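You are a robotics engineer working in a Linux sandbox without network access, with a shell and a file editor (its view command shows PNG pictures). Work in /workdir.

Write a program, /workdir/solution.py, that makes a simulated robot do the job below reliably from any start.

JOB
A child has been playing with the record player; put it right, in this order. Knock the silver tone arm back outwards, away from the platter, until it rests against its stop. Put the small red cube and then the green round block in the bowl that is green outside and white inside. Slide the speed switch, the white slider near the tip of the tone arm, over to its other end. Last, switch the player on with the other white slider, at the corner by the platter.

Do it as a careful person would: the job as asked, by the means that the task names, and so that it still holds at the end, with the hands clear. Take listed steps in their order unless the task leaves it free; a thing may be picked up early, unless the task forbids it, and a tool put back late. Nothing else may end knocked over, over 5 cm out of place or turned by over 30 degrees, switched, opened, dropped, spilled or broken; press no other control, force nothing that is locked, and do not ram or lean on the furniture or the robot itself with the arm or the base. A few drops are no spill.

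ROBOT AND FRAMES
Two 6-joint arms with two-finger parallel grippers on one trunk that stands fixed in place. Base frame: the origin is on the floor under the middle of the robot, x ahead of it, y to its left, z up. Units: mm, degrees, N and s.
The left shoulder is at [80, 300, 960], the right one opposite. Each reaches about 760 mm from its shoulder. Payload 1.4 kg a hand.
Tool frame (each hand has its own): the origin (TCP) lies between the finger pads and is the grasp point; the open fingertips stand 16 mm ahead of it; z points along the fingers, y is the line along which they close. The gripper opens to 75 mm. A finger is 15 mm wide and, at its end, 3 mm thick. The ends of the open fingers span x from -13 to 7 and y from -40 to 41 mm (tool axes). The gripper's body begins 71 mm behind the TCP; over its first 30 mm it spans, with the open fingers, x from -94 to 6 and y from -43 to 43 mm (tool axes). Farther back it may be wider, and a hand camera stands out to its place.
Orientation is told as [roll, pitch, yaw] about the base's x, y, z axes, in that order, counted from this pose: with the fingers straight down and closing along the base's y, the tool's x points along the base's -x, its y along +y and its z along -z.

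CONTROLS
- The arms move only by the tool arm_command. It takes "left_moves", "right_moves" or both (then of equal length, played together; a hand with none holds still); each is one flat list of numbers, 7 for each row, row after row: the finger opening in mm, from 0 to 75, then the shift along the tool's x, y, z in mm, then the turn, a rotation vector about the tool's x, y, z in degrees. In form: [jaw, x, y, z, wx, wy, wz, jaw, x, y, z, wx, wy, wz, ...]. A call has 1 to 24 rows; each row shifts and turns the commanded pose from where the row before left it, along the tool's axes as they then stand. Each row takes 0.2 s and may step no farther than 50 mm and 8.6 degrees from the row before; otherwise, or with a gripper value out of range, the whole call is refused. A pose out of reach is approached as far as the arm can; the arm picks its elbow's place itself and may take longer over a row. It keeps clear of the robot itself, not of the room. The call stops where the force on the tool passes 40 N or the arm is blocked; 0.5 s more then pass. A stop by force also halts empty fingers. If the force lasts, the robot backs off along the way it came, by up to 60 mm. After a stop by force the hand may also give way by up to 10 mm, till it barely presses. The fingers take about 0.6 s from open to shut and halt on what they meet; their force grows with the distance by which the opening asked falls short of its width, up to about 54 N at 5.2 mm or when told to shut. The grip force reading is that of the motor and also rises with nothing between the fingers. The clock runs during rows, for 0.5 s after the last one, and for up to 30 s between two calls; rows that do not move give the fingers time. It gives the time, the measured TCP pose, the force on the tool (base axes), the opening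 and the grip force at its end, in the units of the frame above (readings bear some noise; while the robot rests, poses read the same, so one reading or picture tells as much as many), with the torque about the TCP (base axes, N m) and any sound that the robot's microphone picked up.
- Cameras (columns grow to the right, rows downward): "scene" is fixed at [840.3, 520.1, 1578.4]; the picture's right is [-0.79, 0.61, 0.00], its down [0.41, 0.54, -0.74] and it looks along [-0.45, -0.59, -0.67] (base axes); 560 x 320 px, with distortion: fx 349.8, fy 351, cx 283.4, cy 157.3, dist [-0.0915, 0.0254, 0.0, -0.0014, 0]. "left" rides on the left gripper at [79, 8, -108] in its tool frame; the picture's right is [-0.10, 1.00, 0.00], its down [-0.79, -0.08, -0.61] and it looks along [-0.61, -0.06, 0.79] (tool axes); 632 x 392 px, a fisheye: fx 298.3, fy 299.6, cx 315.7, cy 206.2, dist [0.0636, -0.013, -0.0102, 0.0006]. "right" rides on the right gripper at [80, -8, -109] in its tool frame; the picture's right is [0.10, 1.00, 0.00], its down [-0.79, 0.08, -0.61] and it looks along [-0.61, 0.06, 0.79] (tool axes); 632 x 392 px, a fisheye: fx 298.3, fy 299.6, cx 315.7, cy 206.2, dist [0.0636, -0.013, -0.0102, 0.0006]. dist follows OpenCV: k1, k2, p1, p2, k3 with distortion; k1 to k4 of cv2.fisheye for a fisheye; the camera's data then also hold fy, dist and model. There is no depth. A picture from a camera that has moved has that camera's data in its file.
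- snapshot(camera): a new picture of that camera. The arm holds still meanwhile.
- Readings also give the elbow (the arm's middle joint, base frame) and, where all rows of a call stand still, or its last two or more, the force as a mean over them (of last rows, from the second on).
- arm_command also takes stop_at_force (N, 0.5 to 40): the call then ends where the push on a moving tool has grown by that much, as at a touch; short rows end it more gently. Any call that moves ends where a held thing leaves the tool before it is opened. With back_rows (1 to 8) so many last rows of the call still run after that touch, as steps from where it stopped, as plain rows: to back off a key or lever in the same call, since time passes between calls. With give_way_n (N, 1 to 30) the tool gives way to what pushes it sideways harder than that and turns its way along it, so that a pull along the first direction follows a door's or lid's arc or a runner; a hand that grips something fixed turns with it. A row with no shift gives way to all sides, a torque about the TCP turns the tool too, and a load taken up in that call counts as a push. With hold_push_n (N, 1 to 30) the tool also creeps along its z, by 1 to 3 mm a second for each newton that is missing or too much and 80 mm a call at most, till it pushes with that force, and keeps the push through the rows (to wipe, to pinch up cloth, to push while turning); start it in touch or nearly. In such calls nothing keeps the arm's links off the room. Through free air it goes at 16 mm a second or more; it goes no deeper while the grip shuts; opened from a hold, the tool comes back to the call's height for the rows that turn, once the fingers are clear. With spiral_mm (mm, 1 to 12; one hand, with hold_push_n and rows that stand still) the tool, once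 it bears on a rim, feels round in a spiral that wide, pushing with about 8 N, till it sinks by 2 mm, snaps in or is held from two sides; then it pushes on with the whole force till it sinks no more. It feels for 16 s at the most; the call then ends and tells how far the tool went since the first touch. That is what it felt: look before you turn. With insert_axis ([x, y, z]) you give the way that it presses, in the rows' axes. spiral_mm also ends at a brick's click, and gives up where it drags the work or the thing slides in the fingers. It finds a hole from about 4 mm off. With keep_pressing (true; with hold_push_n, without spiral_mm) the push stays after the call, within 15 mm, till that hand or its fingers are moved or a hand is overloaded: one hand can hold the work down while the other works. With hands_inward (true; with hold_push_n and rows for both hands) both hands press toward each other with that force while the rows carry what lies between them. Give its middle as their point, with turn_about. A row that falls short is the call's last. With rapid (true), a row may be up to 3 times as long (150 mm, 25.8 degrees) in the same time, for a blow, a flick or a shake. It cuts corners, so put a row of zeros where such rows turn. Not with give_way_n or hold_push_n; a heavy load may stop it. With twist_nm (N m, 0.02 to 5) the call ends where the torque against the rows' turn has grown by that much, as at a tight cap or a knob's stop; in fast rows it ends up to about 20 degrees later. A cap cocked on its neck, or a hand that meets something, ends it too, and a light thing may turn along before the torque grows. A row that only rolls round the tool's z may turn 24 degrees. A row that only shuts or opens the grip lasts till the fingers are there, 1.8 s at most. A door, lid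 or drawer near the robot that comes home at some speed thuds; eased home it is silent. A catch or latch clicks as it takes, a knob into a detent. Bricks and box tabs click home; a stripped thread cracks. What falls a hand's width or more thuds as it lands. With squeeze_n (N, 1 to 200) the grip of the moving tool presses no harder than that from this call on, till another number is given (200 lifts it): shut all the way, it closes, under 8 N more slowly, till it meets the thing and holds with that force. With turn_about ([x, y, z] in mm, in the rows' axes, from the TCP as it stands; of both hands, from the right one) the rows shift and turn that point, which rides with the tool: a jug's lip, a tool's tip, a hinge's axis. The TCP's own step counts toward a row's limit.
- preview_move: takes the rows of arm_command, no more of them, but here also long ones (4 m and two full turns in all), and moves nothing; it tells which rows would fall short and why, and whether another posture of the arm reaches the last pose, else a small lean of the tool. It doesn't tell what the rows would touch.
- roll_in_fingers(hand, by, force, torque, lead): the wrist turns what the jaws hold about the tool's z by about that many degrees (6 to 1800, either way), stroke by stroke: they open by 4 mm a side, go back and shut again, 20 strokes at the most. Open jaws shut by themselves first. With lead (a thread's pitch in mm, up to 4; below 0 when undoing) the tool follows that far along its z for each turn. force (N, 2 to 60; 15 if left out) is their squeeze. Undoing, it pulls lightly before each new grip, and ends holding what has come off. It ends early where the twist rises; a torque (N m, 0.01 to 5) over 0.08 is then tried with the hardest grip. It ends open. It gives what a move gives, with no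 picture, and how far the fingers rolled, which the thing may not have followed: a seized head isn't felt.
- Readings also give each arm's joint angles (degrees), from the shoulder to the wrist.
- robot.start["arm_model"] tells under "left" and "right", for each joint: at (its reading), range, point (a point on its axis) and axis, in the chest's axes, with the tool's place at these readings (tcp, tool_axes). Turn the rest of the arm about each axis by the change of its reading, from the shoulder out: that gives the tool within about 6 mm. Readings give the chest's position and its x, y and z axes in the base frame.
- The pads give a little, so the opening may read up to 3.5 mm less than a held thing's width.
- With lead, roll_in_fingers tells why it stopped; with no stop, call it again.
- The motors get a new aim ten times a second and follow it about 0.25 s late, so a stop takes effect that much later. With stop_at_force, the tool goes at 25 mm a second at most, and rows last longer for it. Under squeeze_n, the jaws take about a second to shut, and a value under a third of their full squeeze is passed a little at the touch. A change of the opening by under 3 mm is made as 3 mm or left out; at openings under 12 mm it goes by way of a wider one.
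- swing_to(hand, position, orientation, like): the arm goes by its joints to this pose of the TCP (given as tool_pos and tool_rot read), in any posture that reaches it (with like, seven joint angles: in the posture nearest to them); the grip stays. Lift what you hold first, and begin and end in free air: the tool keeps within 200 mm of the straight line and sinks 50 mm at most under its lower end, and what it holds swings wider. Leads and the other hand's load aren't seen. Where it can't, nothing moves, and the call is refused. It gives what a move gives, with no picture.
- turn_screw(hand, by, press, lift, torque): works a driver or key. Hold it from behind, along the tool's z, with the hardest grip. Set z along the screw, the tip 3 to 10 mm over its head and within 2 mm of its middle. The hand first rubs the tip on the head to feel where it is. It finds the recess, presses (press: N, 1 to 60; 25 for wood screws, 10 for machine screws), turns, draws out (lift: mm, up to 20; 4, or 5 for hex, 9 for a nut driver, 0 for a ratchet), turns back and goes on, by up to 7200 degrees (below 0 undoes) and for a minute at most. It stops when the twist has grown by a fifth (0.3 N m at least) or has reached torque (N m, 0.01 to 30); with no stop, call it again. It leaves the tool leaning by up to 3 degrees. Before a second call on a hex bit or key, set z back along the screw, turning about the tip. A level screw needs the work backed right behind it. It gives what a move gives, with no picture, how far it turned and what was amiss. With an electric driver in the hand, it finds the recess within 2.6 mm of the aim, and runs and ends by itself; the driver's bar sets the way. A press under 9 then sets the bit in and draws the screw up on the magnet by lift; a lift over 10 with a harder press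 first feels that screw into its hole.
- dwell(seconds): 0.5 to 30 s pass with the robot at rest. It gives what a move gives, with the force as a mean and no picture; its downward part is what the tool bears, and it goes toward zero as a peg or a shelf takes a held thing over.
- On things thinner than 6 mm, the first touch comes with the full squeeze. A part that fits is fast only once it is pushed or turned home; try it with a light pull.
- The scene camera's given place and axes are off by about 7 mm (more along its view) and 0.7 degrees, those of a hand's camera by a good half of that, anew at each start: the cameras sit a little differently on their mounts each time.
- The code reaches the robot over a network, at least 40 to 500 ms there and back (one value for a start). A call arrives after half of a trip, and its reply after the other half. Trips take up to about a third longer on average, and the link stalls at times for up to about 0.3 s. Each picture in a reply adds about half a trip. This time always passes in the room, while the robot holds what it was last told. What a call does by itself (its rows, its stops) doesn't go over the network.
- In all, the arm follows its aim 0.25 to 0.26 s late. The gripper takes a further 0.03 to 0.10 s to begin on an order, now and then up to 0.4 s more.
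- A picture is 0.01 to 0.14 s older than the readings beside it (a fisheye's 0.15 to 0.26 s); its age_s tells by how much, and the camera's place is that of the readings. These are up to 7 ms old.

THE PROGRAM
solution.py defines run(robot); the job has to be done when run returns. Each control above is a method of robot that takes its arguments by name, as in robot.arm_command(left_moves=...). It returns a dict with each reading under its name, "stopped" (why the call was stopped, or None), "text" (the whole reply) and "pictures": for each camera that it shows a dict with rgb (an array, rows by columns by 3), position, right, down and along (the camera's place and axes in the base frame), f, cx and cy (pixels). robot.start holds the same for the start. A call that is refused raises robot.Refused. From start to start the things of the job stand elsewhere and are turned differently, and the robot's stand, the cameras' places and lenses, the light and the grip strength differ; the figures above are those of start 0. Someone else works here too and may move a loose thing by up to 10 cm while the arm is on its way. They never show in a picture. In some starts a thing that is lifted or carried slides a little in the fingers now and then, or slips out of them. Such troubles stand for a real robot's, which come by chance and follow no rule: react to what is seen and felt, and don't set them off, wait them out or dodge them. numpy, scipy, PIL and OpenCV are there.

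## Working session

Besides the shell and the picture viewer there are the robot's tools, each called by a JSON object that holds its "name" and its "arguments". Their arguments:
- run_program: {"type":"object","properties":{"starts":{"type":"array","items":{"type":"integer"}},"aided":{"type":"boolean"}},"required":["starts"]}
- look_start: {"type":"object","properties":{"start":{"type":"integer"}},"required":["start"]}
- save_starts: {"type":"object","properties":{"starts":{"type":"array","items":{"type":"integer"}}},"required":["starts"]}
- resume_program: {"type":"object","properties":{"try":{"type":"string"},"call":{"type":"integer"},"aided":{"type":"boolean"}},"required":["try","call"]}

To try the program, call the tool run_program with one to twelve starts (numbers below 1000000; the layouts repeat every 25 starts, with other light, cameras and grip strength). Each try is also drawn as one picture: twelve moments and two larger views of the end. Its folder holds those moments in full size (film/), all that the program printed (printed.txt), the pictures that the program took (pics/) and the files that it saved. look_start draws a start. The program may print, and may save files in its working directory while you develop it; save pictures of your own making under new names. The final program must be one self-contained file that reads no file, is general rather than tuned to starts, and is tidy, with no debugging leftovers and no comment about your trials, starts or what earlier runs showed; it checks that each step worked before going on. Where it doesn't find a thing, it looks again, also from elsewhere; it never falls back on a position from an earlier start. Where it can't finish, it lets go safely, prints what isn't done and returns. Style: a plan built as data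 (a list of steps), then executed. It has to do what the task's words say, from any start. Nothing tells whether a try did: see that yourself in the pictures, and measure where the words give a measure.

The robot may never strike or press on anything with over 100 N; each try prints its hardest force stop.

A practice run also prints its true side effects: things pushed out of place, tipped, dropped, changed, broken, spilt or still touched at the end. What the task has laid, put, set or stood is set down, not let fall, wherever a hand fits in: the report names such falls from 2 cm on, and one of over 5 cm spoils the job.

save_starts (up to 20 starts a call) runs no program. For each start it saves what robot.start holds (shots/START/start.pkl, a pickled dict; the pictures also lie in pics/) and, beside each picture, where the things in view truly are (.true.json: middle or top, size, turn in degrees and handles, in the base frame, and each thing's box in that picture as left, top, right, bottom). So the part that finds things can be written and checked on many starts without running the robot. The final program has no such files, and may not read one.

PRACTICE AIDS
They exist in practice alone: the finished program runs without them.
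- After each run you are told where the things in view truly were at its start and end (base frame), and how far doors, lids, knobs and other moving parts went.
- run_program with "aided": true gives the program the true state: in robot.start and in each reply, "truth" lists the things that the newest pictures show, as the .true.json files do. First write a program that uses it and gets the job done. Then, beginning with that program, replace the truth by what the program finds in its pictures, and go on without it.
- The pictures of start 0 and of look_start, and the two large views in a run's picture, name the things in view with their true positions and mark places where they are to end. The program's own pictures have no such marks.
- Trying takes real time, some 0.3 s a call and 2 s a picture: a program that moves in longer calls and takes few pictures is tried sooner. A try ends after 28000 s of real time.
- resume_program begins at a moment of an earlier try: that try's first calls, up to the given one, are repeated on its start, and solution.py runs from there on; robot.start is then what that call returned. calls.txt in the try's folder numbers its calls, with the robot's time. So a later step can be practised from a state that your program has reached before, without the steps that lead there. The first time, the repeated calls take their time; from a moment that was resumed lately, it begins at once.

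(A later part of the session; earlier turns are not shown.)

{"name": "run_program", "arguments": {"starts": [109,103,105], "aided": true}}

```text
start 109: the program ran to its end; ended at 329 s after 132 calls; force stops 0; side effects: shape pillar on the floor; picture: runs/021_start109/film.png
truly, at the start (base frame, mm): record player tone arm middle [789.0, -74.0, 895.0], turned to 22.0 degrees (shut 0.0, open 47.0); cube block middle [795.0, 104.0, 897.0], turned 172.0 degrees; cereal bowl middle [607.0, -271.0, 831.0], turned -16.0 degrees; round block middle [788.0, 193.0, 912.0], turned -125.0 degrees; record player speed switch middle [609.0, -47.0, 871.0], slid to 16.0 (shut 0.0, open 16.0); record player power switch middle [611.0, 239.0, 871.0], slid to 0.0 (shut 0.0, open 16.0); cassette recorder record button middle [642.0, -421.0, 855.0], slid to -0.0 (shut 0.0, open 3.0); cassette recorder rewind button middle [642.0, -451.0, 855.0], slid to -0.0 (shut 0.0, open 3.0); cassette recorder play button middle [642.0, -481.0, 855.0], slid to -0.0 (shut 0.0, open 3.0); cassette recorder stop button middle [642.0, -511.0, 855.0], slid to -0.0 (shut 0.0, open 3.0); cassette recorder eject button middle [642.0, -541.0, 855.0], slid to -0.0 (shut 0.0, open 3.0); cassette recorder middle [747.0, -482.0, 825.0], turned -90.0 degrees; sideboard tape top drawer middle [721.0, -379.0, 659.0], slid to 0.0 (shut 0.0, open 350.0); record player platter middle [750.0, 98.0, 875.0], turned to -0.0 degrees (shut 0.0, open 360.0); cassette recorder lid middle [761.0, -482.0, 856.0], turned to 0.4 degrees (shut 0.0, open 95.0); cassette middle [606.0, -656.0, 802.0], turned -85.0 degrees
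truly, at the end (base frame, mm): record player tone arm middle [784.0, -102.0, 895.0], turned to 0.0 degrees (shut 0.0, open 47.0); cube block middle [619.0, -274.0, 820.0], turned -82.0 degrees; cereal bowl middle [608.0, -272.0, 831.0], turned -15.0 degrees; record player speed switch middle [609.0, -47.0, 871.0], slid to 16.0 (shut 0.0, open 16.0); record player power switch middle [611.0, 239.0, 871.0], slid to 0.0 (shut 0.0, open 16.0); cassette recorder record button middle [642.0, -421.0, 855.0], slid to -0.0 (shut 0.0, open 3.0); cassette recorder rewind button middle [642.0, -451.0, 855.0], slid to -0.0 (shut 0.0, open 3.0); cassette recorder play button middle [642.0, -481.0, 855.0], slid to -0.0 (shut 0.0, open 3.0); cassette recorder stop button middle [642.0, -511.0, 855.0], slid to -0.0 (shut 0.0, open 3.0); cassette recorder eject button middle [642.0, -541.0, 855.0], slid to -0.0 (shut 0.0, open 3.0); record player platter middle [750.0, 98.0, 875.0], turned to -160.1 degrees (shut 0.0, open 360.0); cassette recorder lid middle [761.0, -482.0, 856.0], turned to 0.4 degrees (shut 0.0, open 95.0); cassette recorder middle [747.0, -482.0, 825.0], turned -90.0 degrees
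truly, parts that move: record player tone arm turns from 0 (shut) to 47 (open) degrees: 22 at the start, -0 to 22 on the way, 0 at the end; record player speed switch slides from 0 (shut) to 16 (open) mm: 16 at the start, 16 to 16 on the way, 16 at the end; record player power switch slides from 0 (shut) to 16 (open) mm: 0 at the start, 0 to 0 on the way, 0 at the end; cassette recorder record button slides from 0 (shut) to 3 (open) mm: -0 at the start, -0 to -0 on the way, -0 at the end; cassette recorder rewind button slides from 0 (shut) to 3 (open) mm: -0 at the start, -0 to -0 on the way, -0 at the end; cassette recorder play button slides from 0 (shut) to 3 (open) mm: -0 at the start, -0 to -0 on the way, -0 at the end; cassette recorder stop button slides from 0 (shut) to 3 (open) mm: -0 at the start, -0 to -0 on the way, -0 at the end; cassette recorder eject button slides from 0 (shut) to 3 (open) mm: -0 at the start, -0 to -0 on the way, -0 at the end
89 Trouble: injected.
131 Trouble: the green round block is not in sight.
132 Not done: put the green round block in the bowl.
132 Not done: slide the speed switch to its other end.
132 Not done: switch the player on.
132 pics 41 cpu 34

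start 103: the program ran to its end; ended at 441 s after 168 calls; force stops 0; side effects: none; picture: runs/021_start103/film.png
truly, at the start (base frame, mm): record player tone arm middle [730.0, 69.0, 889.0], turned to 22.0 degrees (shut 0.0, open 47.0); cube block middle [719.0, 172.0, 890.0], turned 103.0 degrees; cereal bowl middle [605.0, -155.0, 824.0], turned 116.0 degrees; round block middle [604.0, 302.0, 905.0], turned -146.0 degrees; record player speed switch middle [549.0, 75.0, 864.0], slid to 16.0 (shut 0.0, open 16.0); record player power switch middle [518.0, 359.0, 864.0], slid to 0.0 (shut 0.0, open 16.0); cassette recorder record button middle [624.0, -293.0, 848.0], slid to -0.0 (shut 0.0, open 3.0); cassette recorder rewind button middle [627.0, -323.0, 848.0], slid to -0.0 (shut 0.0, open 3.0); cassette recorder play button middle [630.0, -353.0, 848.0], slid to -0.0 (shut 0.0, open 3.0); cassette recorder stop button middle [634.0, -382.0, 848.0], slid to -0.0 (shut 0.0, open 3.0); cassette recorder eject button middle [637.0, -412.0, 848.0], slid to -0.0 (shut 0.0, open 3.0); record player platter middle [672.0, 235.0, 868.0], turned to -0.0 degrees (shut 0.0, open 360.0); record player middle [676.0, 196.0, 835.0], turned -84.0 degrees; cassette middle [614.0, -530.0, 795.0], turned -78.0 degrees; cassette recorder middle [735.0, -341.0, 818.0], turned -84.0 degrees; cassette recorder lid middle [749.0, -340.0, 849.0], turned to 0.4 degrees (shut 0.0, open 95.0)
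truly, at the end (base frame, mm): record player tone arm middle [728.0, 40.0, 889.0], turned to 0.0 degrees (shut 0.0, open 47.0); cube block middle [615.0, -159.0, 813.0], turned 120.0 degrees; cereal bowl middle [605.0, -170.0, 824.0], turned 136.0 degrees; round block middle [622.0, -190.0, 838.0], turned -146.0 degrees; record player speed switch middle [547.0, 91.0, 864.0], slid to 0.0 (shut 0.0, open 16.0); record player power switch middle [519.0, 344.0, 864.0], slid to 16.0 (shut 0.0, open 16.0); cassette recorder record button middle [624.0, -293.0, 848.0], slid to -0.0 (shut 0.0, open 3.0); cassette recorder rewind button middle [627.0, -323.0, 848.0], slid to -0.0 (shut 0.0, open 3.0); cassette recorder play button middle [630.0, -353.0, 848.0], slid to -0.0 (shut 0.0, open 3.0); cassette recorder stop button middle [634.0, -382.0, 848.0], slid to -0.0 (shut 0.0, open 3.0); cassette recorder eject button middle [637.0, -412.0, 848.0], slid to -0.0 (shut 0.0, open 3.0); record player platter middle [672.0, 235.0, 868.0], turned to 2708.9 degrees (shut 0.0, open 360.0); record player middle [676.0, 196.0, 835.0], turned -84.0 degrees; cassette recorder lid middle [749.0, -340.0, 849.0], turned to 0.4 degrees (shut 0.0, open 95.0); cassette recorder middle [735.0, -341.0, 818.0], turned -84.0 degrees; cassette middle [614.0, -530.0, 795.0], turned -78.0 degrees
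truly, parts that move: record player tone arm turns from 0 (shut) to 47 (open) degrees: 22 at the start, -0 to 22 on the way, 0 at the end; record player speed switch slides from 0 (shut) to 16 (open) mm: 16 at the start, -0 to 16 on the way, 0 at the end; record player power switch slides from 0 (shut) to 16 (open) mm: 0 at the start, 0 to 16 on the way, 16 at the end; cassette recorder record button slides from 0 (shut) to 3 (open) mm: -0 at the start, -0 to -0 on the way, -0 at the end; cassette recorder rewind button slides from 0 (shut) to 3 (open) mm: -0 at the start, -0 to -0 on the way, -0 at the end; cassette recorder play button slides from 0 (shut) to 3 (open) mm: -0 at the start, -0 to -0 on the way, -0 at the end; cassette recorder stop button slides from 0 (shut) to 3 (open) mm: -0 at the start, -0 to -0 on the way, -0 at the end; cassette recorder eject button slides from 0 (shut) to 3 (open) mm: -0 at the start, -0 to -0 on the way, -0 at the end
69 Trouble: injected.
116 Trouble: something is in the way of the green round block.
168 pics 38 cpu 41

start 105: the program ran to its end; ended at 291 s after 115 calls; force stops 0; side effects: none; picture: runs/021_start105/film.png
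truly, at the start (base frame, mm): record player tone arm middle [635.0, 440.0, 892.0], turned to 22.0 degrees (shut 0.0, open 47.0); cube block middle [523.0, 568.0, 894.0], turned 107.0 degrees; cereal bowl middle [643.0, 199.0, 828.0], turned -159.0 degrees; round block middle [431.0, 609.0, 909.0], turned -130.0 degrees; record player speed switch middle [482.0, 342.0, 868.0], slid to 16.0 (shut 0.0, open 16.0); record player power switch middle [296.0, 560.0, 868.0], slid to 0.0 (shut 0.0, open 16.0); record player platter middle [493.0, 544.0, 872.0], turned to -0.0 degrees (shut 0.0, open 360.0); record player middle [519.0, 514.0, 839.0], turned -49.0 degrees; paper shredder switch middle [209.0, 729.0, 521.0], slid to 0.0 (shut 0.0, open 16.0)
truly, at the end (base frame, mm): record player tone arm middle [650.0, 415.0, 892.0], turned to 0.0 degrees (shut 0.0, open 47.0); cube block middle [647.0, 195.0, 817.0], turned 106.0 degrees; cereal bowl middle [631.0, 191.0, 828.0], turned -147.0 degrees; round block middle [619.0, 186.0, 819.0], turned -161.0 degrees; record player speed switch middle [471.0, 355.0, 868.0], slid to 0.0 (shut 0.0, open 16.0); record player power switch middle [306.0, 547.0, 868.0], slid to 16.0 (shut 0.0, open 16.0); record player platter middle [493.0, 544.0, 872.0], turned to 2388.6 degrees (shut 0.0, open 360.0); record player middle [519.0, 514.0, 839.0], turned -49.0 degrees
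truly, parts that move: record player tone arm turns from 0 (shut) to 47 (open) degrees: 22 at the start, -0 to 22 on the way, 0 at the end; record player speed switch slides from 0 (shut) to 16 (open) mm: 16 at the start, -0 to 16 on the way, 0 at the end; record player power switch slides from 0 (shut) to 16 (open) mm: 0 at the start, 0 to 16 on the way, 16 at the end; record player platter turns from 0 (shut) to 360 (open) degrees: -0 at the start, -1.7 to 2388.6 on the way, 2388.6 at the end; paper shredder switch slides from 0 (shut) to 16 (open) mm: 0 at the start, 0 to 0 on the way, 0 at the end; record player cue lever slides from 0 (shut) to 16 (open) mm: 0 at the start, 0 to 0 on the way, 0 at the end; cassette recorder record button slides from 0 (shut) to 3 (open) mm: -0 at the start, -0 to -0 on the way, -0 at the end; cassette recorder rewind button slides from 0 (shut) to 3 (open) mm: -0 at the start, -0 to -0 on the way, -0 at the end
41 Trouble: injected.
61 Trouble: something is in the way of the green round block.
115 pics 26 cpu 23
```

```bash
cd /workdir && awk -F'|' '$1>=42 && $1<=82' runs/021_start105/log.txt | cut -c1-130; grep -o 'look#[0-9]*' runs/021_start103/log.txt | wc -l; awk -F'|' '$1>=70 && $1<=136' runs/021_start103/log.txt | grep 'jaws\|grip\|gre\[\|Trouble' | cut -c1-140
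```

```text
42|110   move l [-56.9,85.0,141.8]h-1 t20 miss [1.3,1.0,-0.7] F[-1.5,-1.7,-1.6] w74.9
43|110  look#9 l [-54.8,86.4,141.8]h-1 t20 d [0.7,0.3,0.8] 0.4 243 0.76
43|110    sees gre[-28.3,91.8,29.9]y73 up0.00
43|110 plan plan_grasp cost 3.6 turn 0 l[-31.2,92.7,35.9]h-17 t32 0.0s
44|113   move l [-54.9,99.8,80.9]h-17 t32 miss [1.9,1.1,2.4] F[4.6,3.7,0.9] w74.9
45|113  look#10 l [-53.8,100.2,81.9]h-17 t32 d [-0.8,-0.7,-1.3] 0.2 223 0.56
45|113    sees gre[-28.2,92.3,30.0]y74 up0.00 speed-146.3
45|113 plan plan_grasp cost 2.1 turn 0 l[-31.1,93.2,36.0]h-16 t32 0.0s
46|118   move l [-31.1,93.2,36.0]h-16 t32 miss [-0.9,-0.2,-2.0] F[-1.8,-0.3,0.9] w74.9
47|119   jaws 0 [-31.6,93.0,34.1]h-16 t31 F[-1.9,-2.1,-0.6] w59.0
48|122   move l [-47.5,97.6,64.1]h-16 t31 miss [0.9,0.7,0.7] F[0.9,-0.5,-2.7] w59.0
48|122 plan plan_bowl_drop cost 11.0 turn 0 l[-118.2,-358.0,-46.9]h-51 t31 0.1s
50|134   move l [-128.0,-346.1,38.1]h-51 t31 miss [0.4,0.9,-0.0] F[-8.1,0.7,-1.2] w59.0
51|134   grip [1.2,-1.4,-2.1] level 32
51|134  look#11 l [-127.7,-342.0,37.5]h-51 t30 d [-0.1,3.1,-0.6] 0.6 37 0.93
51|134    sees bowl[-115.7,-359.8,-5.3] red[-110.7,-367.8,-53.7]y53 up0.99 IN
51|134 plan plan_bowl_drop cost 18.2 turn 0 l[-112.5,-365.9,-43.9]h-36 t32 0.2s
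52|137   move l [-126.4,-355.8,41.1]h-36 t32 miss [0.7,1.6,-0.4] F[-14.1,3.8,-2.9] w59.0
53|137   grip [0.3,-0.2,-0.2] level 32
53|137  look#12 l [-124.2,-353.8,43.4]h-36 t32 d [1.5,0.4,2.6] 0.5 38 0.97
53|137    sees bowl[-113.8,-358.8,-2.6] red[-107.5,-365.5,-49.6]y57 up0.97 IN
53|137 plan plan_bowl_drop cost 15.7 turn 0 l[-110.9,-364.7,-41.1]h-36 t32 0.2s
54|143   move l [-110.9,-364.7,-31.1]h-36 t32 miss [5.2,-3.1,17.6] F[4.3,-1.8,5.3] w59.0
56|149   move l [-110.9,-364.7,-31.1]h-36 t32 miss [2.7,-0.7,17.1] F[2.3,-0.1,6.4] w59.0
58|156   move l [-110.9,-364.7,-31.1]h-36 t32 miss [1.1,-0.2,16.7] F[-6.8,0.5,4.3] w59.0
59|159   move l [-110.9,-364.7,-45.1]h-36 t32 miss [9.0,-11.0,31.2] F[-3.2,0.3,6.6] w59.0
60|161   relax [-97.0,-378.7,-12.6]h-35 t40 F[2.0,0.2,1.0] w59.0
61|165   move l [-126.1,-353.8,43.9]h-36 t32 miss [-4.8,3.6,-10.6] F[-1.5,0.8,-2.1] w59.0
61|165 >>> Trouble: something is in the way of the green round block.
61|165 plan plan_bowl_drop cost 15.7 turn 0 l[-110.9,-364.7,-41.1]h-36 t32 0.2s
62|168   move l [-126.1,-353.8,43.9]h-36 t32 miss [-2.4,5.0,-10.1] F[-8.0,1.9,-1.8] w59.0
63|168   grip [0.8,-0.6,-0.1] level 32
63|168  look#13 l [-128.9,-350.3,33.7]h-36 t31 d [-0.4,-1.5,-0.1] 0.4 40 0.98
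63|168    sees bowl[-112.2,-358.6,-2.5] red[-100.4,-371.6,-49.2]y54 up0.99 IN
63|168 plan plan_bowl_drop cost 26.4 turn 0 l[-97.6,-322.5,-6.1]h-35 t32 0.2s
64|171   move l [-128.5,-300.5,78.9]h-35 t32 miss [-4.3,3.7,-10.9] F[7.2,-2.0,0.5] w59.0
65|171   grip [0.3,-0.2,-0.1] level 32
65|171  look#14 l [-130.0,-297.1,69.0]h-35 t32 d [2.8,-0.4,1.0] 0.4 66 0.87
65|171    sees arm0.1 red[-97.4,-372.5,-47.0]y52 up0.99 IN
66|175   move l [-176.3,-287.7,166.1]h-50 t32 miss [-3.3,3.2,-5.9] F[5.6,-0.6,2.3] w59.0
67|175   grip [0.5,-0.5,0.3] level 32
67|175  look#15 l [-179.7,-283.4,159.1]h-50 t32 d [-0.2,1.1,-1.1] 0.5 38 0.86
67|175    sees arm-0.1 bowl[-112.6,-360.2,-3.2] red[-102.6,-370.3,-47.8]y54 up0.98 IN
67|175 plan plan_bowl_drop cost 26.3 turn 0 l[-98.8,-323.5,-6.9]h-36 t32 0.2s
68|179   move l [-129.3,-301.6,78.1]h-36 t32 miss [-2.9,2.7,-7.4] F[-4.1,-0.1,-1.2] w59.0
69|179   grip [-0.1,0.3,-0.5] level 32
69|179  look#16 l [-132.3,-300.9,71.6]h-36 t32 d [-0.2,-1.9,0.8] 0.4 59 0.87
69|179    sees arm-0.1 bowl[-109.3,-360.0,-2.5] red[-98.0,-371.9,-48.2]y52 up0.98 IN
69|179 plan plan_bowl_drop cost 13.3 turn 0 l[-122.0,-344.9,-41.3]h-50 t32 0.2s
70|182   move l [-133.8,-330.7,43.7]h-50 t32 miss [-3.1,2.0,-8.6] F[-6.7,1.4,-1.8] w59.0
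71|182   grip [0.0,-0.0,0.0] level 32
71|182  look#17 l [-136.5,-326.1,35.0]h-50 t32 d [0.4,2.6,-0.2] 0.4 45 1.00
71|182    sees bowl[-111.7,-360.0,-2.6] red[-98.9,-374.8,-51.0]y53 up1.00 IN
71|182 plan plan_bowl_drop cost 26.1 turn 0 l[-150.4,-366.6,-5.8]h-66 t32 0.2s
72|185   move l [-166.1,-331.9,79.2]h-66 t32 miss [-3.9,3.0,-11.7] F[0.7,-0.2,-2.1] w59.0
73|185   grip [0.0,-0.1,-0.1] level 32
73|185  look#18 l [-170.1,-328.8,67.4]h-66 t31 d [-0.1,0.2,-0.1] 0.1 31 0.94
73|185    sees bowl[-112.0,-359.8,-1.8] red[-100.2,-373.9,-50.2]y52 up0.98 IN
73|185 plan plan_bowl_drop cost 24.7 turn 0 l[-150.8,-366.2,-5.0]h-66 t32 0.2s
74|191   move l [-150.8,-366.2,5.0]h-66 t32 miss [-1.3,-4.8,9.4] F[-4.4,1.5,3.1] w59.0
76|198   move l [-150.8,-366.2,5.0]h-66 t32 miss [1.5,6.4,-9.4] F[-6.9,3.2,0.4] w59.0
78|207   move l [-150.8,-366.2,5.0]h-66 t32 miss [-0.3,3.6,-7.7] F[-5.7,2.5,-0.2] w59.0
79|208   move l [-150.8,-366.2,-9.0]h-66 t32 miss [2.3,0.3,1.6] F[-1.5,0.9,1.1] w59.0
80|210   move l [-150.8,-366.2,-12.0]h-66 t32 miss [3.1,0.7,1.1] F[-3.1,1.2,1.8] w59.0
81|212   move l [-150.8,-366.2,-15.0]h-66 t32 miss [3.5,-0.2,2.7] F[-2.9,1.4,1.7] w59.0
82|214   move l [-150.8,-366.2,-18.0]h-66 t32 miss [4.3,-0.5,4.5] F[-1.6,0.9,2.7] w59.0
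37
80|206    sees bowl[-108.5,-378.2,-1.1] gre[-135.1,113.3,11.9]y43 up-0.00
82|211    sees gre[-134.6,113.0,11.9]y43 up0.00 power139.8
84|217   jaws 0 [-136.4,113.8,18.0]h-48 t20 F[-3.9,0.8,1.0] w59.1
88|228   grip [0.8,0.3,-0.2] level 20
92|238   jaws 75 [-126.9,-89.5,22.0]h30 t24 F[-0.2,-0.1,0.4] w75.1
97|252    sees arm-0.6 gre[-123.9,-89.3,12.0]y30 up-0.00 speed-146.1
99|254    sees gre[-122.7,-89.4,11.3]y31 up-0.00 speed-146.7
102|266   jaws 0 [-123.6,-91.2,17.3]h30 t48 F[1.8,1.6,1.1] w59.1
106|278   grip [1.8,0.1,-0.2] level 48
108|282   grip [0.8,-0.2,-0.1] level 48
116|311 >>> Trouble: something is in the way of the green round block.
118|315   grip [0.4,-0.0,-0.0] level 48
120|319   grip [-0.3,0.1,-0.0] level 48
122|323   grip [0.2,-0.0,0.0] level 48
124|326   grip [-0.2,0.2,-0.0] level 48
126|330   grip [0.3,0.1,0.0] level 48
```

```bash
cd /workdir && wc -l src/*.py && cat src/10_model.py src/40_plan.py
```

```text
  371 src/10_model.py
  356 src/20_vision.py
  206 src/30_hand.py
  196 src/40_plan.py
  360 src/50_job.py
   71 src/90_debug.py
   11 src/95_slip.py
    8 src/96_lying.py
    9 src/97_probe.py
   59 src/base0.py
   40 src/e1.py
 1687 total
"""Put the record player right: tone arm, two blocks, speed switch, power switch.

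The scene camera finds the player roughly. After that each picture of a hand
camera is fitted to a model of the player, which tells where the hand truly is
and where the loose things stand. The steps of the job are listed in PLAN.

Units are mm, degrees and N. Poses are 4x4 matrices, singly or stacked. Unless
told otherwise they are in the player's frame: the origin is on the platter's
axis at its lower face, x points to the player's back, y to the left, z up.
"""
from collections import Counter
from dataclasses import dataclass, field, replace
from functools import partial
from itertools import product
from typing import Callable, NamedTuple

import cv2
import numpy as np
from numpy.linalg import inv
from scipy.spatial.transform import Rotation, Slerp


class Trouble(Exception):
    """Something did not go as planned; the step may be tried again."""


class Missing(Trouble):
    """A thing is nowhere to be seen, so that trying again is of no use."""


# ------------------------------------------------------------------ geometry

X, Y, Z = np.eye(3)


def norm(vectors):
    return np.linalg.norm(vectors, axis=-1)


def unit(vectors):
    return vectors / (norm(vectors)[..., None] + 1e-12)


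def dot(first, second):
    return np.sum(first * second, axis=-1)


def compass(angle):
    """Level unit vectors at the given bearings."""
    angle = np.radians(angle)
    return np.stack([np.cos(angle), np.sin(angle), 0 * angle], axis=-1)


def bearing(vectors):
    return np.degrees(np.arctan2(vectors[..., 1], vectors[..., 0]))


def frame(position=(0, 0, 0), turn=(0, 0, 0)):
    """Poses from positions and rotation vectors."""
    position, turn = np.broadcast_arrays(position, np.radians(turn))
    shape = position.shape[:-1]
    rotation = Rotation.from_rotvec(turn.reshape(-1, 3).copy()).as_matrix()
    pose = np.zeros(shape + (4, 4))
    pose[..., :3, :3] = rotation.reshape(shape + (3, 3))
    pose[..., :3, 3] = position
    pose[..., 3, 3] = 1
    return pose


def about(axis, angle, position=(0, 0, 0)):
    return frame(position, np.multiply.outer(angle, axis))


def place(pose):
    return pose[..., :3, 3]


def turn_of(pose):
    """The rotation vectors of poses."""
    turn = Rotation.from_matrix(pose[..., :3, :3].reshape(-1, 3, 3)).as_rotvec()
    return np.degrees(turn).reshape(pose.shape[:-2] + (3,))


def apply(pose, points):
    """Carry a list of points through each of the poses."""
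    return points @ pose[..., :3, :3].swapaxes(-1, -2) + pose[..., None, :3, 3]


def grid(*axes):
    """All combinations of the values, as one flat array for each axis."""
    return [values.ravel() for values in np.meshgrid(*axes, indexing="ij")]


def rings(*sections, count=32):
    """Points on level circles round the z axis, each given as (radius, height)."""
    around = compass(np.arange(count) * 360 / count)
    return np.vstack([radius * around + height * Z for radius, height in sections])


def box_corners(size, centre=(0, 0, 0)):
    return np.array(list(product((-0.5, 0.5), repeat=3))) * size + centre


def glide(waypoints, stride):
    """Poses along the waypoints, a stride apart at most, easing in and out."""
    waypoints = np.array(waypoints)
    legs = inv(waypoints[:-1]) @ waypoints[1:]
    strides = np.maximum(norm(place(legs)) / stride, norm(turn_of(legs)) / 5)
    marks = np.r_[0, np.cumsum(strides + 1e-6)]
    count = int(marks[-1] * np.pi / 2) + 2
    at = marks[-1] * (1 - np.cos(np.linspace(0, np.pi, count + 1))) / 2
    turns = Slerp(marks, Rotation.from_matrix(waypoints[:, :3, :3]))(at).as_rotvec()
    places = np.stack([np.interp(at, marks, axis) for axis in place(waypoints).T], axis=-1)
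    return frame(places, np.degrees(turns))


# ----------------------------------------------------------------- the robot

ARM_BASES = {"left": (60, 300, 960), "right": (60, -300, 960)}  # base frame
SHOULDER, UPPER_ARM, FOREARM, WRIST_LINK = 20, 264, 252.3, 74.1
TCP_FROM_WRIST = np.array([44.2, 0, 166.2])
LONGEST_SPAN = 513  # from shoulder to wrist, with the elbow all but straight
JOINT_LIMITS = np.array([145, 115, 160, 100, 85, 115])
STIFFNESS = np.array([80, 80, 80, 10, 10, 10])  # N m per radian
FRICTION_LAG = np.array([0.24, 0.8, 0.38, 0.37, 0.24, 0.27])
WIDE_OPEN = 75

# The edge of the +y finger as the hand camera sees it, with y counted from its pad.
FINGER_EDGE = np.array([(-35.2, 0, -22), (-7, 0, 18.3), (5.1, 0, 17.2), (7.1, 1.7, 15.9),
                        (7.2, 6.4, -11.5), (7.4, 23.1, -51.4), (8.7, 21.8, -54.5)])
FINGERTIP = np.array([6, 0, 17])  # the lowest corner of a tilted finger


def forward_kinematics(joints):
    """Tool poses, counted from the arm's base, for joint angles."""
    q = np.moveaxis(joints, -1, 0)
    return (about(Z, q[0]) @ about(Y, q[1], SHOULDER * X) @ about(Y, q[2], UPPER_ARM * Z)
            @ about(Y, q[3], FOREARM * Z) @ about(-X, q[4], WRIST_LINK * Z)
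            @ about(Z, q[5]) @ frame(TCP_FROM_WRIST))


def inverse_kinematics(tool):
    """The joint angles that come nearest to tool poses, and the reach to spare there."""
    across, ahead = tool[..., :3, 0], tool[..., :3, 2]
    wrist = place(tool) - tool[..., :3, :3] @ TCP_FROM_WRIST
    outward = compass(bearing(wrist))
    sideways = np.cross(Z, outward)
    link = unit(ahead - dot(ahead, sideways)[..., None] * sideways)
    reach = wrist - WRIST_LINK * link - SHOULDER * outward
    span = np.clip(norm(reach), 100, LONGEST_SPAN)
    elbow = np.arccos((span**2 - UPPER_ARM**2 - FOREARM**2) / (2 * UPPER_ARM * FOREARM))
    shoulder = (np.arctan2(dot(reach, outward), reach[..., 2])
                - np.arcsin(FOREARM * np.sin(elbow) / span))
    bend = np.pi - np.arctan2(dot(link, outward), -link[..., 2]) - shoulder - elbow
    unrolled = np.cross(sideways, link)
    roll = np.arctan2(dot(np.cross(unrolled, across), ahead), dot(unrolled, across))
    joints = np.degrees(np.stack([np.radians(bearing(wrist)), shoulder, elbow, bend,
                                  np.arcsin(dot(ahead, sideways)), roll], axis=-1))
    slack = np.min(JOINT_LIMITS - np.abs(joints), axis=-1)
    return (np.clip(joints, -JOINT_LIMITS, JOINT_LIMITS),
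            np.minimum(LONGEST_SPAN - norm(reach), 3 * slack))


def pointing(position, heading, tilt):
    """Tool poses with the fingers tilted from straight down toward a heading."""
    return about(Z, heading, position) @ about(Y, 180 - np.asarray(tilt))


def raised(tool, rise):
    """Tool poses lifted and, above the deck, drawn back so that they stay within reach."""
    backward = unit(np.cross(Z, tool[..., :3, 1]))
    above = np.clip(tool[..., 2, 3:] + rise - 10, 0, rise)
    return frame(rise * Z + 0.55 * above * backward) @ tool


def both_fingers(points, opening):
    return [(points + opening / 2 * Y) * (1, side, 1) for side in (-1, 1)]


def finger_points(opening):
    """Points along the edges of each finger, in the tool's frame."""
    points = [(x, y, z) for z in (17, 10, 3, -4, -12, -22, -32, -43, -55)
              for x in (7, np.interp(z, (-55, 17), (-62, -7)))
              for y in (0, np.interp(z, (-52, -12, 17), (23, 6.5, 2)))]
    return both_fingers(np.array(points), opening)


# Balls (x, y, z, radius) that cover the palm, the camera and its stalk, in the tool's frame.
WRIST_BALLS = np.array([(x, y, -64, 7) for x in (0, -35, -75) for y in (-45, -15, 15, 45)]
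                       + [(x, 0, -112, 12) for x in (0, 20, 40, 60)]
                       + [(80, y, -108, 19) for y in (-8, 8)])


# ------------------------------------------------------------------- colours

def brightness(rgb):
    return rgb.max(axis=-1)


def whiteness(rgb):
    return rgb.min(axis=-1)


def is_grey(rgb):
    return whiteness(rgb) > 0.68 * brightness(rgb) - 7


def is_white(rgb):
    return whiteness(rgb) > np.maximum(0.6 * brightness(rgb), 60)


def is_wood(rgb):
    red, green, blue = np.moveaxis(rgb, -1, 0)
    return (blue < 0.72 * red) & (green > 0.42 * red) & (green < 0.95 * red)


def is_yellow(rgb):
    red, green, blue = np.moveaxis(rgb, -1, 0)
    return (green > 0.7 * red) & (red > 0.85 * green) & (blue < 0.55 * green - 10)


def is_red(rgb):
    return brightness(rgb[..., 1:]) < 0.45 * rgb[..., 0] - 8


def is_green(rgb):
    red, green, blue = np.moveaxis(rgb, -1, 0)
    return (red < 0.65 * green - 10) & (blue < 0.85 * green)


# ---------------------------------------------------------------- the things

TABLE, DECK, MAT = -70, -3, 15  # heights of the surfaces that things stand on
PLATTER_RADIUS = 124.7
ARM_PIVOT = np.array([110, -200, 0])
TUBE_HEIGHT = 29.5
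BOWL_RADIUS, BOWL_RIM, BOWL_DEPTH = 74.6, -1.5, 61


class Solid(NamedTuple):
    """A box or an upright drum, centred on its frame."""
    size: tuple
    round: bool = False

    @property
    def corners(self):
        radius, _, half = np.divide(self.size, 2)
        return rings((radius, -half), (radius, half), count=20) if self.round \
            else box_corners(self.size)

    def distance(self, pose, points):
        local = np.abs((points - place(pose)) @ pose[:3, :3])
        if self.round:
            local[..., 0], local[..., 1] = norm(local[..., :2]), 0
        beyond = local - np.divide(self.size, 2)
        return norm(np.maximum(beyond, 0)) + np.minimum(beyond.max(axis=-1), 0)


class Block(NamedTuple):
    name: str
    solid: Solid
    has_colour: Callable


class Slider(NamedTuple):
    name: str
    ends: tuple  # the knob's y at either end of its slot

    def toward(self, end):
        return np.sign(end - np.mean(self.ends))


CUBE = Block("red cube", Solid((29.2, 29.2, 30)), is_red)
ROUND_BLOCK = Block("green round block", Solid((30, 30, 60), True), is_green)
SPEED = Slider("speed switch", (-146, -130))
POWER = Slider("power switch", (140, 124))  # off, on
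TONE_ARM, BOWL = "tone arm", "bowl"
CASE, CASE_POSE = Solid((340, 420, DECK - TABLE)), frame((0, -40, (DECK + TABLE) / 2))
KNOB = Solid((12.8, 9.6, 11))


def knob_place(y):
    return np.multiply.outer(y, Y) + (-140.3, 0, 4)


def tone_arm_frame(angle):
    """On the pivot, x along the tube and y toward the stop, which is at angle 0."""
    return about(Z, 180 - angle, ARM_PIVOT)


def surface_under(point):
    """The name and height of what a thing at this place stands on."""
    if norm(point[:2]) < PLATTER_RADIUS:
        return "platter", MAT
    if CASE.distance(CASE_POSE, np.r_[point[:2], DECK - 1]) < 0:
        return "deck", DECK
    return "table", TABLE


def bowl_floor(radius):
    """The height of the bowl's inside, counted from its rim."""
    return np.maximum(6 - np.sqrt(np.maximum(BOWL_RADIUS**2 - radius**2, 36)), -BOWL_DEPTH)


@dataclass
class Scene:
    """What is known of the things that can move."""
    arm_angle: float = None
    bowl: np.ndarray = None  # the middle of its rim
    blocks: dict = field(default_factory=dict)  # Block: pose of its middle
    in_bowl: set = field(default_factory=set)
    lost: dict = field(default_factory=dict)  # Block: where it left the fingers
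    knobs: dict = field(default_factory=dict)  # Slider: y of its knob

    def whereabouts(self, thing):
        """The best place to look for a thing."""
        if thing in self.blocks:
            return place(self.blocks[thing])
        if thing == BOWL:
            return np.array([-100, -340, 0]) if self.bowl is None else self.bowl
        if thing == TONE_ARM:
            return place(tone_arm_frame(15) @ frame(140 * X))
        if isinstance(thing, Slider):
            return knob_place(np.mean(thing.ends))
        return self.lost.get(thing, np.zeros(3))

    def on_platter(self):
        return [block for block, pose in self.blocks.items()
                if surface_under(place(pose))[0] == "platter"]

    def turned(self, angle):
        """The scene as it would be after turning the platter."""
        riders = {block: about(Z, angle) @ self.blocks[block] for block in self.on_platter()}
        return replace(self, blocks={**self.blocks, **riders})

    def solids(self):
        yield "table", Solid((4000, 4000, 100)), frame((TABLE - 50) * Z)
        yield "deck", CASE, CASE_POSE
        yield "platter", Solid((250, 250, MAT), True), frame(MAT / 2 * Z)
        yield "spindle cap", Solid((37, 37, 10), True), frame(MAT * Z)
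        yield "spindle cap", Solid((24, 24, 22), True), frame(MAT * Z)
        yield "arm rest", Solid((8, 8, 24), True), frame((-40, -200, 9))
        yield "arm base", Solid((70, 90, 50)), frame((120, -180, 20))
        if self.arm_angle is not None:
            arm = tone_arm_frame(self.arm_angle)
            yield TONE_ARM, Solid((190, 9, 9)), arm @ frame((95, 0, TUBE_HEIGHT))
            yield TONE_ARM, Solid((34, 14, 14)), arm @ frame((203, 0, 26))
            yield TONE_ARM, Solid((4, 24, 4)), arm @ frame((203, 17, 32))
        for slider, y in self.knobs.items():
            yield slider, KNOB, frame(knob_place(y))
        for block, pose in self.blocks.items():
            yield block, block.solid, pose

    def distance(self, points, ignore=()):
        """How far each of the points is from the nearest thing."""
        gaps = [solid.distance(pose, points) for name, solid, pose in self.solids()
                if name not in ignore]
        if self.bowl is not None and BOWL not in ignore:
            radius, height = norm((points - self.bowl)[..., :2]), points[..., 2] - self.bowl[2]
            gaps.append(np.where(height > 0, np.hypot(radius - BOWL_RADIUS, height),
                                 np.abs(np.hypot(radius, height - 6) - BOWL_RADIUS)))
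        return np.min(gaps, axis=0)

    def room(self, tool, opening, touching=(), load=()):
        """The free space round a hand; its fingers and their load may touch some things."""
        front = np.vstack([*finger_points(opening), *load])
        back = self.distance(apply(tool, WRIST_BALLS[:, :3])) - WRIST_BALLS[:, 3]
        return np.minimum(self.distance(apply(tool, front), touching).min(axis=-1),
                          back.min(axis=-1))


# ------------------------------------------------ choosing where a hand works

TILTS = np.arange(20, 63, 4)
HOVER, BOWL_HOVER = 45, 85  # heights over the work from which a hand takes its last look
SLIDER_OPENING = 32
RELAY_COST, LAST_RESORT = 3, 100
RELAY_SPOTS = np.vstack([152 * compass(np.arange(215, 256, 8)), 170 * compass(np.array([222, 230]))])


class Option(NamedTuple):
    """One way for a hand to start on a piece of work, and how awkward that is."""
    cost: float = np.inf
    hand: Hand = None
    pose: np.ndarray = None
    opening: float = 0
    rise: float = HOVER
    path: tuple = ()  # poses to follow from there


def cheapest(options):
    return min(options, key=lambda option: option.cost, default=Option())


def tightness(margin, ample):
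    """A cost that is nil for an ample margin, and infinite where there is none."""
    return np.where(margin > 0, 10 * np.maximum(1 - margin / ample, 0)**2, np.inf)


def tilt_of(tool):
    return np.degrees(np.arccos(-tool[..., 2, 2]))


def rate(hand, scene, poses, opening, touching, load=(), rise=HOVER):
    """The cost of coming down to each pose, by reach, room and posture."""
    stations = np.array([raised(poses, rise * part) for part in (0, 0.2, 0.45, 0.7, 1)])
    joints, spare = hand.solve(stations)
    cost = (tightness(spare.min(axis=0), 16) + (joints[0, :, 4] / 25)**2
            + ((tilt_of(poses) - 30) / 25)**2 + 1.5 * ~hand.is_near(stations[-1], 14, 3))
    able = np.isfinite(cost)
    if able.any():
        room = scene.room(stations[:, able], opening, touching, load)
        margin = np.min(room.T - (1, 1, 2, 3, 5), axis=1)
        brushing = LAST_RESORT + 10 * tightness(margin + 10, 10)
        cost[able] += np.minimum(tightness(margin, 11), brushing)
    return cost


def choose(hand, scene, poses, opening, touching, extra=0, load=(), rise=HOVER):
    cost = rate(hand, scene, poses, opening, touching, load, rise) + extra
    return Option(cost.min(), hand, poses[cost.argmin()], opening, rise)


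def fingertip_at(position, heading, tilt):
    return pointing(position, heading, tilt) @ frame(-FINGERTIP)


def plan_tone_arm_push(hand, scene):
    """Shut fingers on the platter's side of the tone arm, and their way to its stop."""
    def beside(angle, length, gap, heading, tilt):
        tips = np.stack(np.broadcast_arrays(length, -gap, 19.0), axis=-1)
        return fingertip_at(apply(tone_arm_frame(angle), tips), heading, tilt)

    angle = scene.arm_angle
    length, gap, heading, tilt = grid((140, 165, 192), (16, 22, 30, 40), range(-30, 41, 10), TILTS)
    extra = (gap / 30)**2 + ((heading + angle / 2) / 25)**2 + (192 - length) / 25
    poses = beside(angle, length, gap, heading, tilt)
    cost = rate(hand, scene, poses, 0, ["platter"]) + extra
    for part in (0.5, 1):
        cost += 0.5 * rate(hand, scene, beside(angle * (1 - part), length, 4, heading, tilt),
                           0, ["platter", TONE_ARM], rise=HOVER * part)
    best = cost.argmin()
    gaps = np.arange(40.0, -10, -1)
    ends = beside(0, length[best], gaps, heading[best], tilt[best])
    touch = gaps[np.argmax(Scene(arm_angle=0).room(ends, 0) < 0.5)]
    path = [beside(angle * left, length[best], np.array([touch - 7 * (1 - left)]),
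                   heading[best], tilt[best])[0] for left in (1, 0.5, 0)]
    return Option(cost[best], hand, poses[best], path=path)


def plan_platter_stroke(turn, skids, hand, scene):
    """A fingertip on the mat, and the arc along which it drags the platter round.

    It needs to stand fairly upright to get a purchase, and the more so after skidding.
    """
    radius, start, tilt = grid((110, 100, 88, 74, 58), range(0, 360, 8), range(20, 45, 3))
    cost, path = np.abs(105 - radius) / 16 + (np.maximum(tilt - 38 + 4 * skids, 0) / 4)**2, []
    for part in np.linspace(0, 1, 7):
        tips = radius[:, None] * compass(start + turn * part) + MAT * Z
        path.append(fingertip_at(tips, hand.heading_to(tips), tilt))
    cost = cost + sum(rate(hand, scene.turned(turn * index / 6), path[index], 0, ["platter"])
                      for index in (0, 3, 6))
    poses = np.array(path)[:, cost.argmin()]
    return Option(cost.min(), hand, poses[0], path=poses[1:])


def plan_slide(slider, end, hand, scene):
    """Open fingers astride a knob, and their way to the end of its slot."""
    way = slider.toward(end)
    play = (SLIDER_OPENING - KNOB.size[1]) / 2
    heading, tilt = grid(range(-12, 13, 4), TILTS)

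    def astride(y):
        return fingertip_at(np.array([knob_place(y)[0] - 1, y, DECK + 2]), heading, tilt)

    poses, ends = astride(scene.knobs[slider] + 2 * way), astride(end + (play + 2) * way)
    cost = (heading / 8)**2 + sum(rate(hand, scene, each, SLIDER_OPENING, ["deck", slider])
                                  for each in (poses, ends))
    best = cost.argmin()
    return Option(cost[best], hand, poses[best], SLIDER_OPENING, path=[ends[best]])


def plan_grasp(block, onward, hand, scene):
    """A grasp near a block's top; onward[hand] is the cost of going on from it at each tilt."""
    pose = scene.blocks[block]
    half = (apply(pose, block.solid.corners) - place(pose))[:, 2].max()
    natural = hand.heading_to(place(pose))
    if block.solid.round and abs(pose[2, 2]) > 0.7:
        sides = [(natural + np.arange(-50, 51, 10), np.zeros(11), block.solid.size[0])]
    else:
        skew = np.array([-14, -7, 0, 7, 14])
        axis = bearing(pose[:3, 1]) + 90
        sides = [(axis + 90 * quarter + skew, (skew / 10)**2, block.solid.size[2 * (quarter % 2)])
                 for quarter in range(4) if compass(axis + 90 * quarter) @ compass(natural) > 0.3]
    options = []
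    for (headings, misfit, width), (lift, play) in product(sides, ((0, 24), (6, 15))):
        heading, tilt = grid(headings, TILTS)
        middle = place(pose) + max(half - 14, 6 + lift) * Z - 3 * compass(heading)
        extra = np.add.outer(misfit, onward[hand]).ravel() + 2 * (width > 40) + lift / 3
        options.append(choose(hand, scene, pointing(middle, heading, tilt),
                              min(width + play, WIDE_OPEN),
                              [block, surface_under(place(pose))[0]], extra,
                              rise=HOVER + max(-15 - pose[2, 3], 0)))
    return cheapest(options)


def level_tilt(grip):
    """The tool's tilt at which the gripped block is as level as it was when taken."""
    tilts = np.arange(0, 80)
    return tilts[np.abs((pointing(Z, 0, tilts) @ grip)[:, 2, :3]).max(axis=1).argmax()]


def carrying_over(spots, heading, tilt, grip):
    """Tool poses that put the middle of the gripped block at the spots."""
    return pointing(spots, heading, tilt) @ frame(-place(grip))


def plan_bowl_drop(hand, scene):
    """The pose in which the gripped block just rests in the bowl."""
    block, grip, load = hand.held, hand.grip, hand.load[0]
    natural = hand.heading_to(scene.bowl)
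    ahead, aside, swing, lean = grid(range(-36, 37, 6), range(-36, 37, 12), (-15, 0, 15),
                                     (-16, -8, 0))
    offsets = np.outer(ahead, compass(natural)) + np.outer(aside, compass(natural + 90))
    poses = carrying_over(scene.bowl + offsets, natural + swing, level_tilt(grip) + lean, grip)
    corners = apply(poses, load) - scene.bowl
    sink = np.min(corners[..., 2] - bowl_floor(norm(corners[..., :2])), axis=1)
    if scene.in_bowl or block.solid.round:
        extra = (norm(offsets) / 9)**2 + (lean / 4)**2
    else:  # the far side, so that the flat of the bowl is left to the tall block
        extra = (norm(offsets - 24 * compass(natural)) / 7)**2 + (lean / 8)**2
    off_the_floor = load + 12 * poses[-1, 2, :3]
    return choose(hand, scene, frame(np.outer(-sink, Z)) @ poses, hand.width + 18, ["table"],
                  extra, [off_the_floor], BOWL_HOVER)


def plan_deck_drop(taker, hand, scene):
    """The pose in which the gripped block stands on the deck, where the taker can grasp it."""
    block, grip, load = hand.held, hand.grip, hand.load[0]
    spots, headings = range(len(RELAY_SPOTS)), range(-180, 180, 10)
    spot, heading, lean = grid(spots, headings, (-4, 0, 4, 8))
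    poses = carrying_over(RELAY_SPOTS[spot], heading, level_tilt(grip) + lean, grip)
    poses[:, 2, 3] += DECK - apply(poses, load)[..., 2].min(axis=1)
    there, facing, tilt = grid(spots, headings, TILTS)
    grasps = pointing(RELAY_SPOTS[there] + poses[1, 2, 3] * Z - 3 * compass(facing), facing, tilt)
    taking = rate(taker, scene, grasps, 54, ["deck"]).reshape(len(spots), 4, 9, -1).min(axis=(1, 3))
    if block.solid.round and abs((poses[1] @ grip)[2, 2]) > 0.7:
        taking[:] = taking.min(axis=1, keepdims=True)
    extra = taking[spot, heading // 10 % 9] + (lean / 2.5)**2
    return choose(hand, scene, poses, hand.width + 24, ["deck"], extra, [load])


def onward_costs(hands, scene):
    """For each hand and tilt of a grasp, roughly the cost of getting the block to the bowl."""
    def reaching(hand, spots, rise):
        poses = pointing(spots[:, None], hand.heading_to(spots)[:, None], TILTS)
        return tightness(hand.solve(raised(poses, rise))[1] - 4, 16)

    costs = {}
    for hand, other in zip(hands, hands[::-1]):
        direct = reaching(hand, scene.bowl[None], BOWL_HOVER)[0] + (np.maximum(TILTS - 44, 0) / 6)**2
        giving, taking = (reaching(each, RELAY_SPOTS + 30 * Z, HOVER) for each in (hand, other))
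        relayed = np.min(giving + taking[:, TILTS <= 52].min(axis=1, keepdims=True), axis=0)
        costs[hand] = direct if other is hand else np.minimum(direct, relayed + RELAY_COST)
    return costs
```

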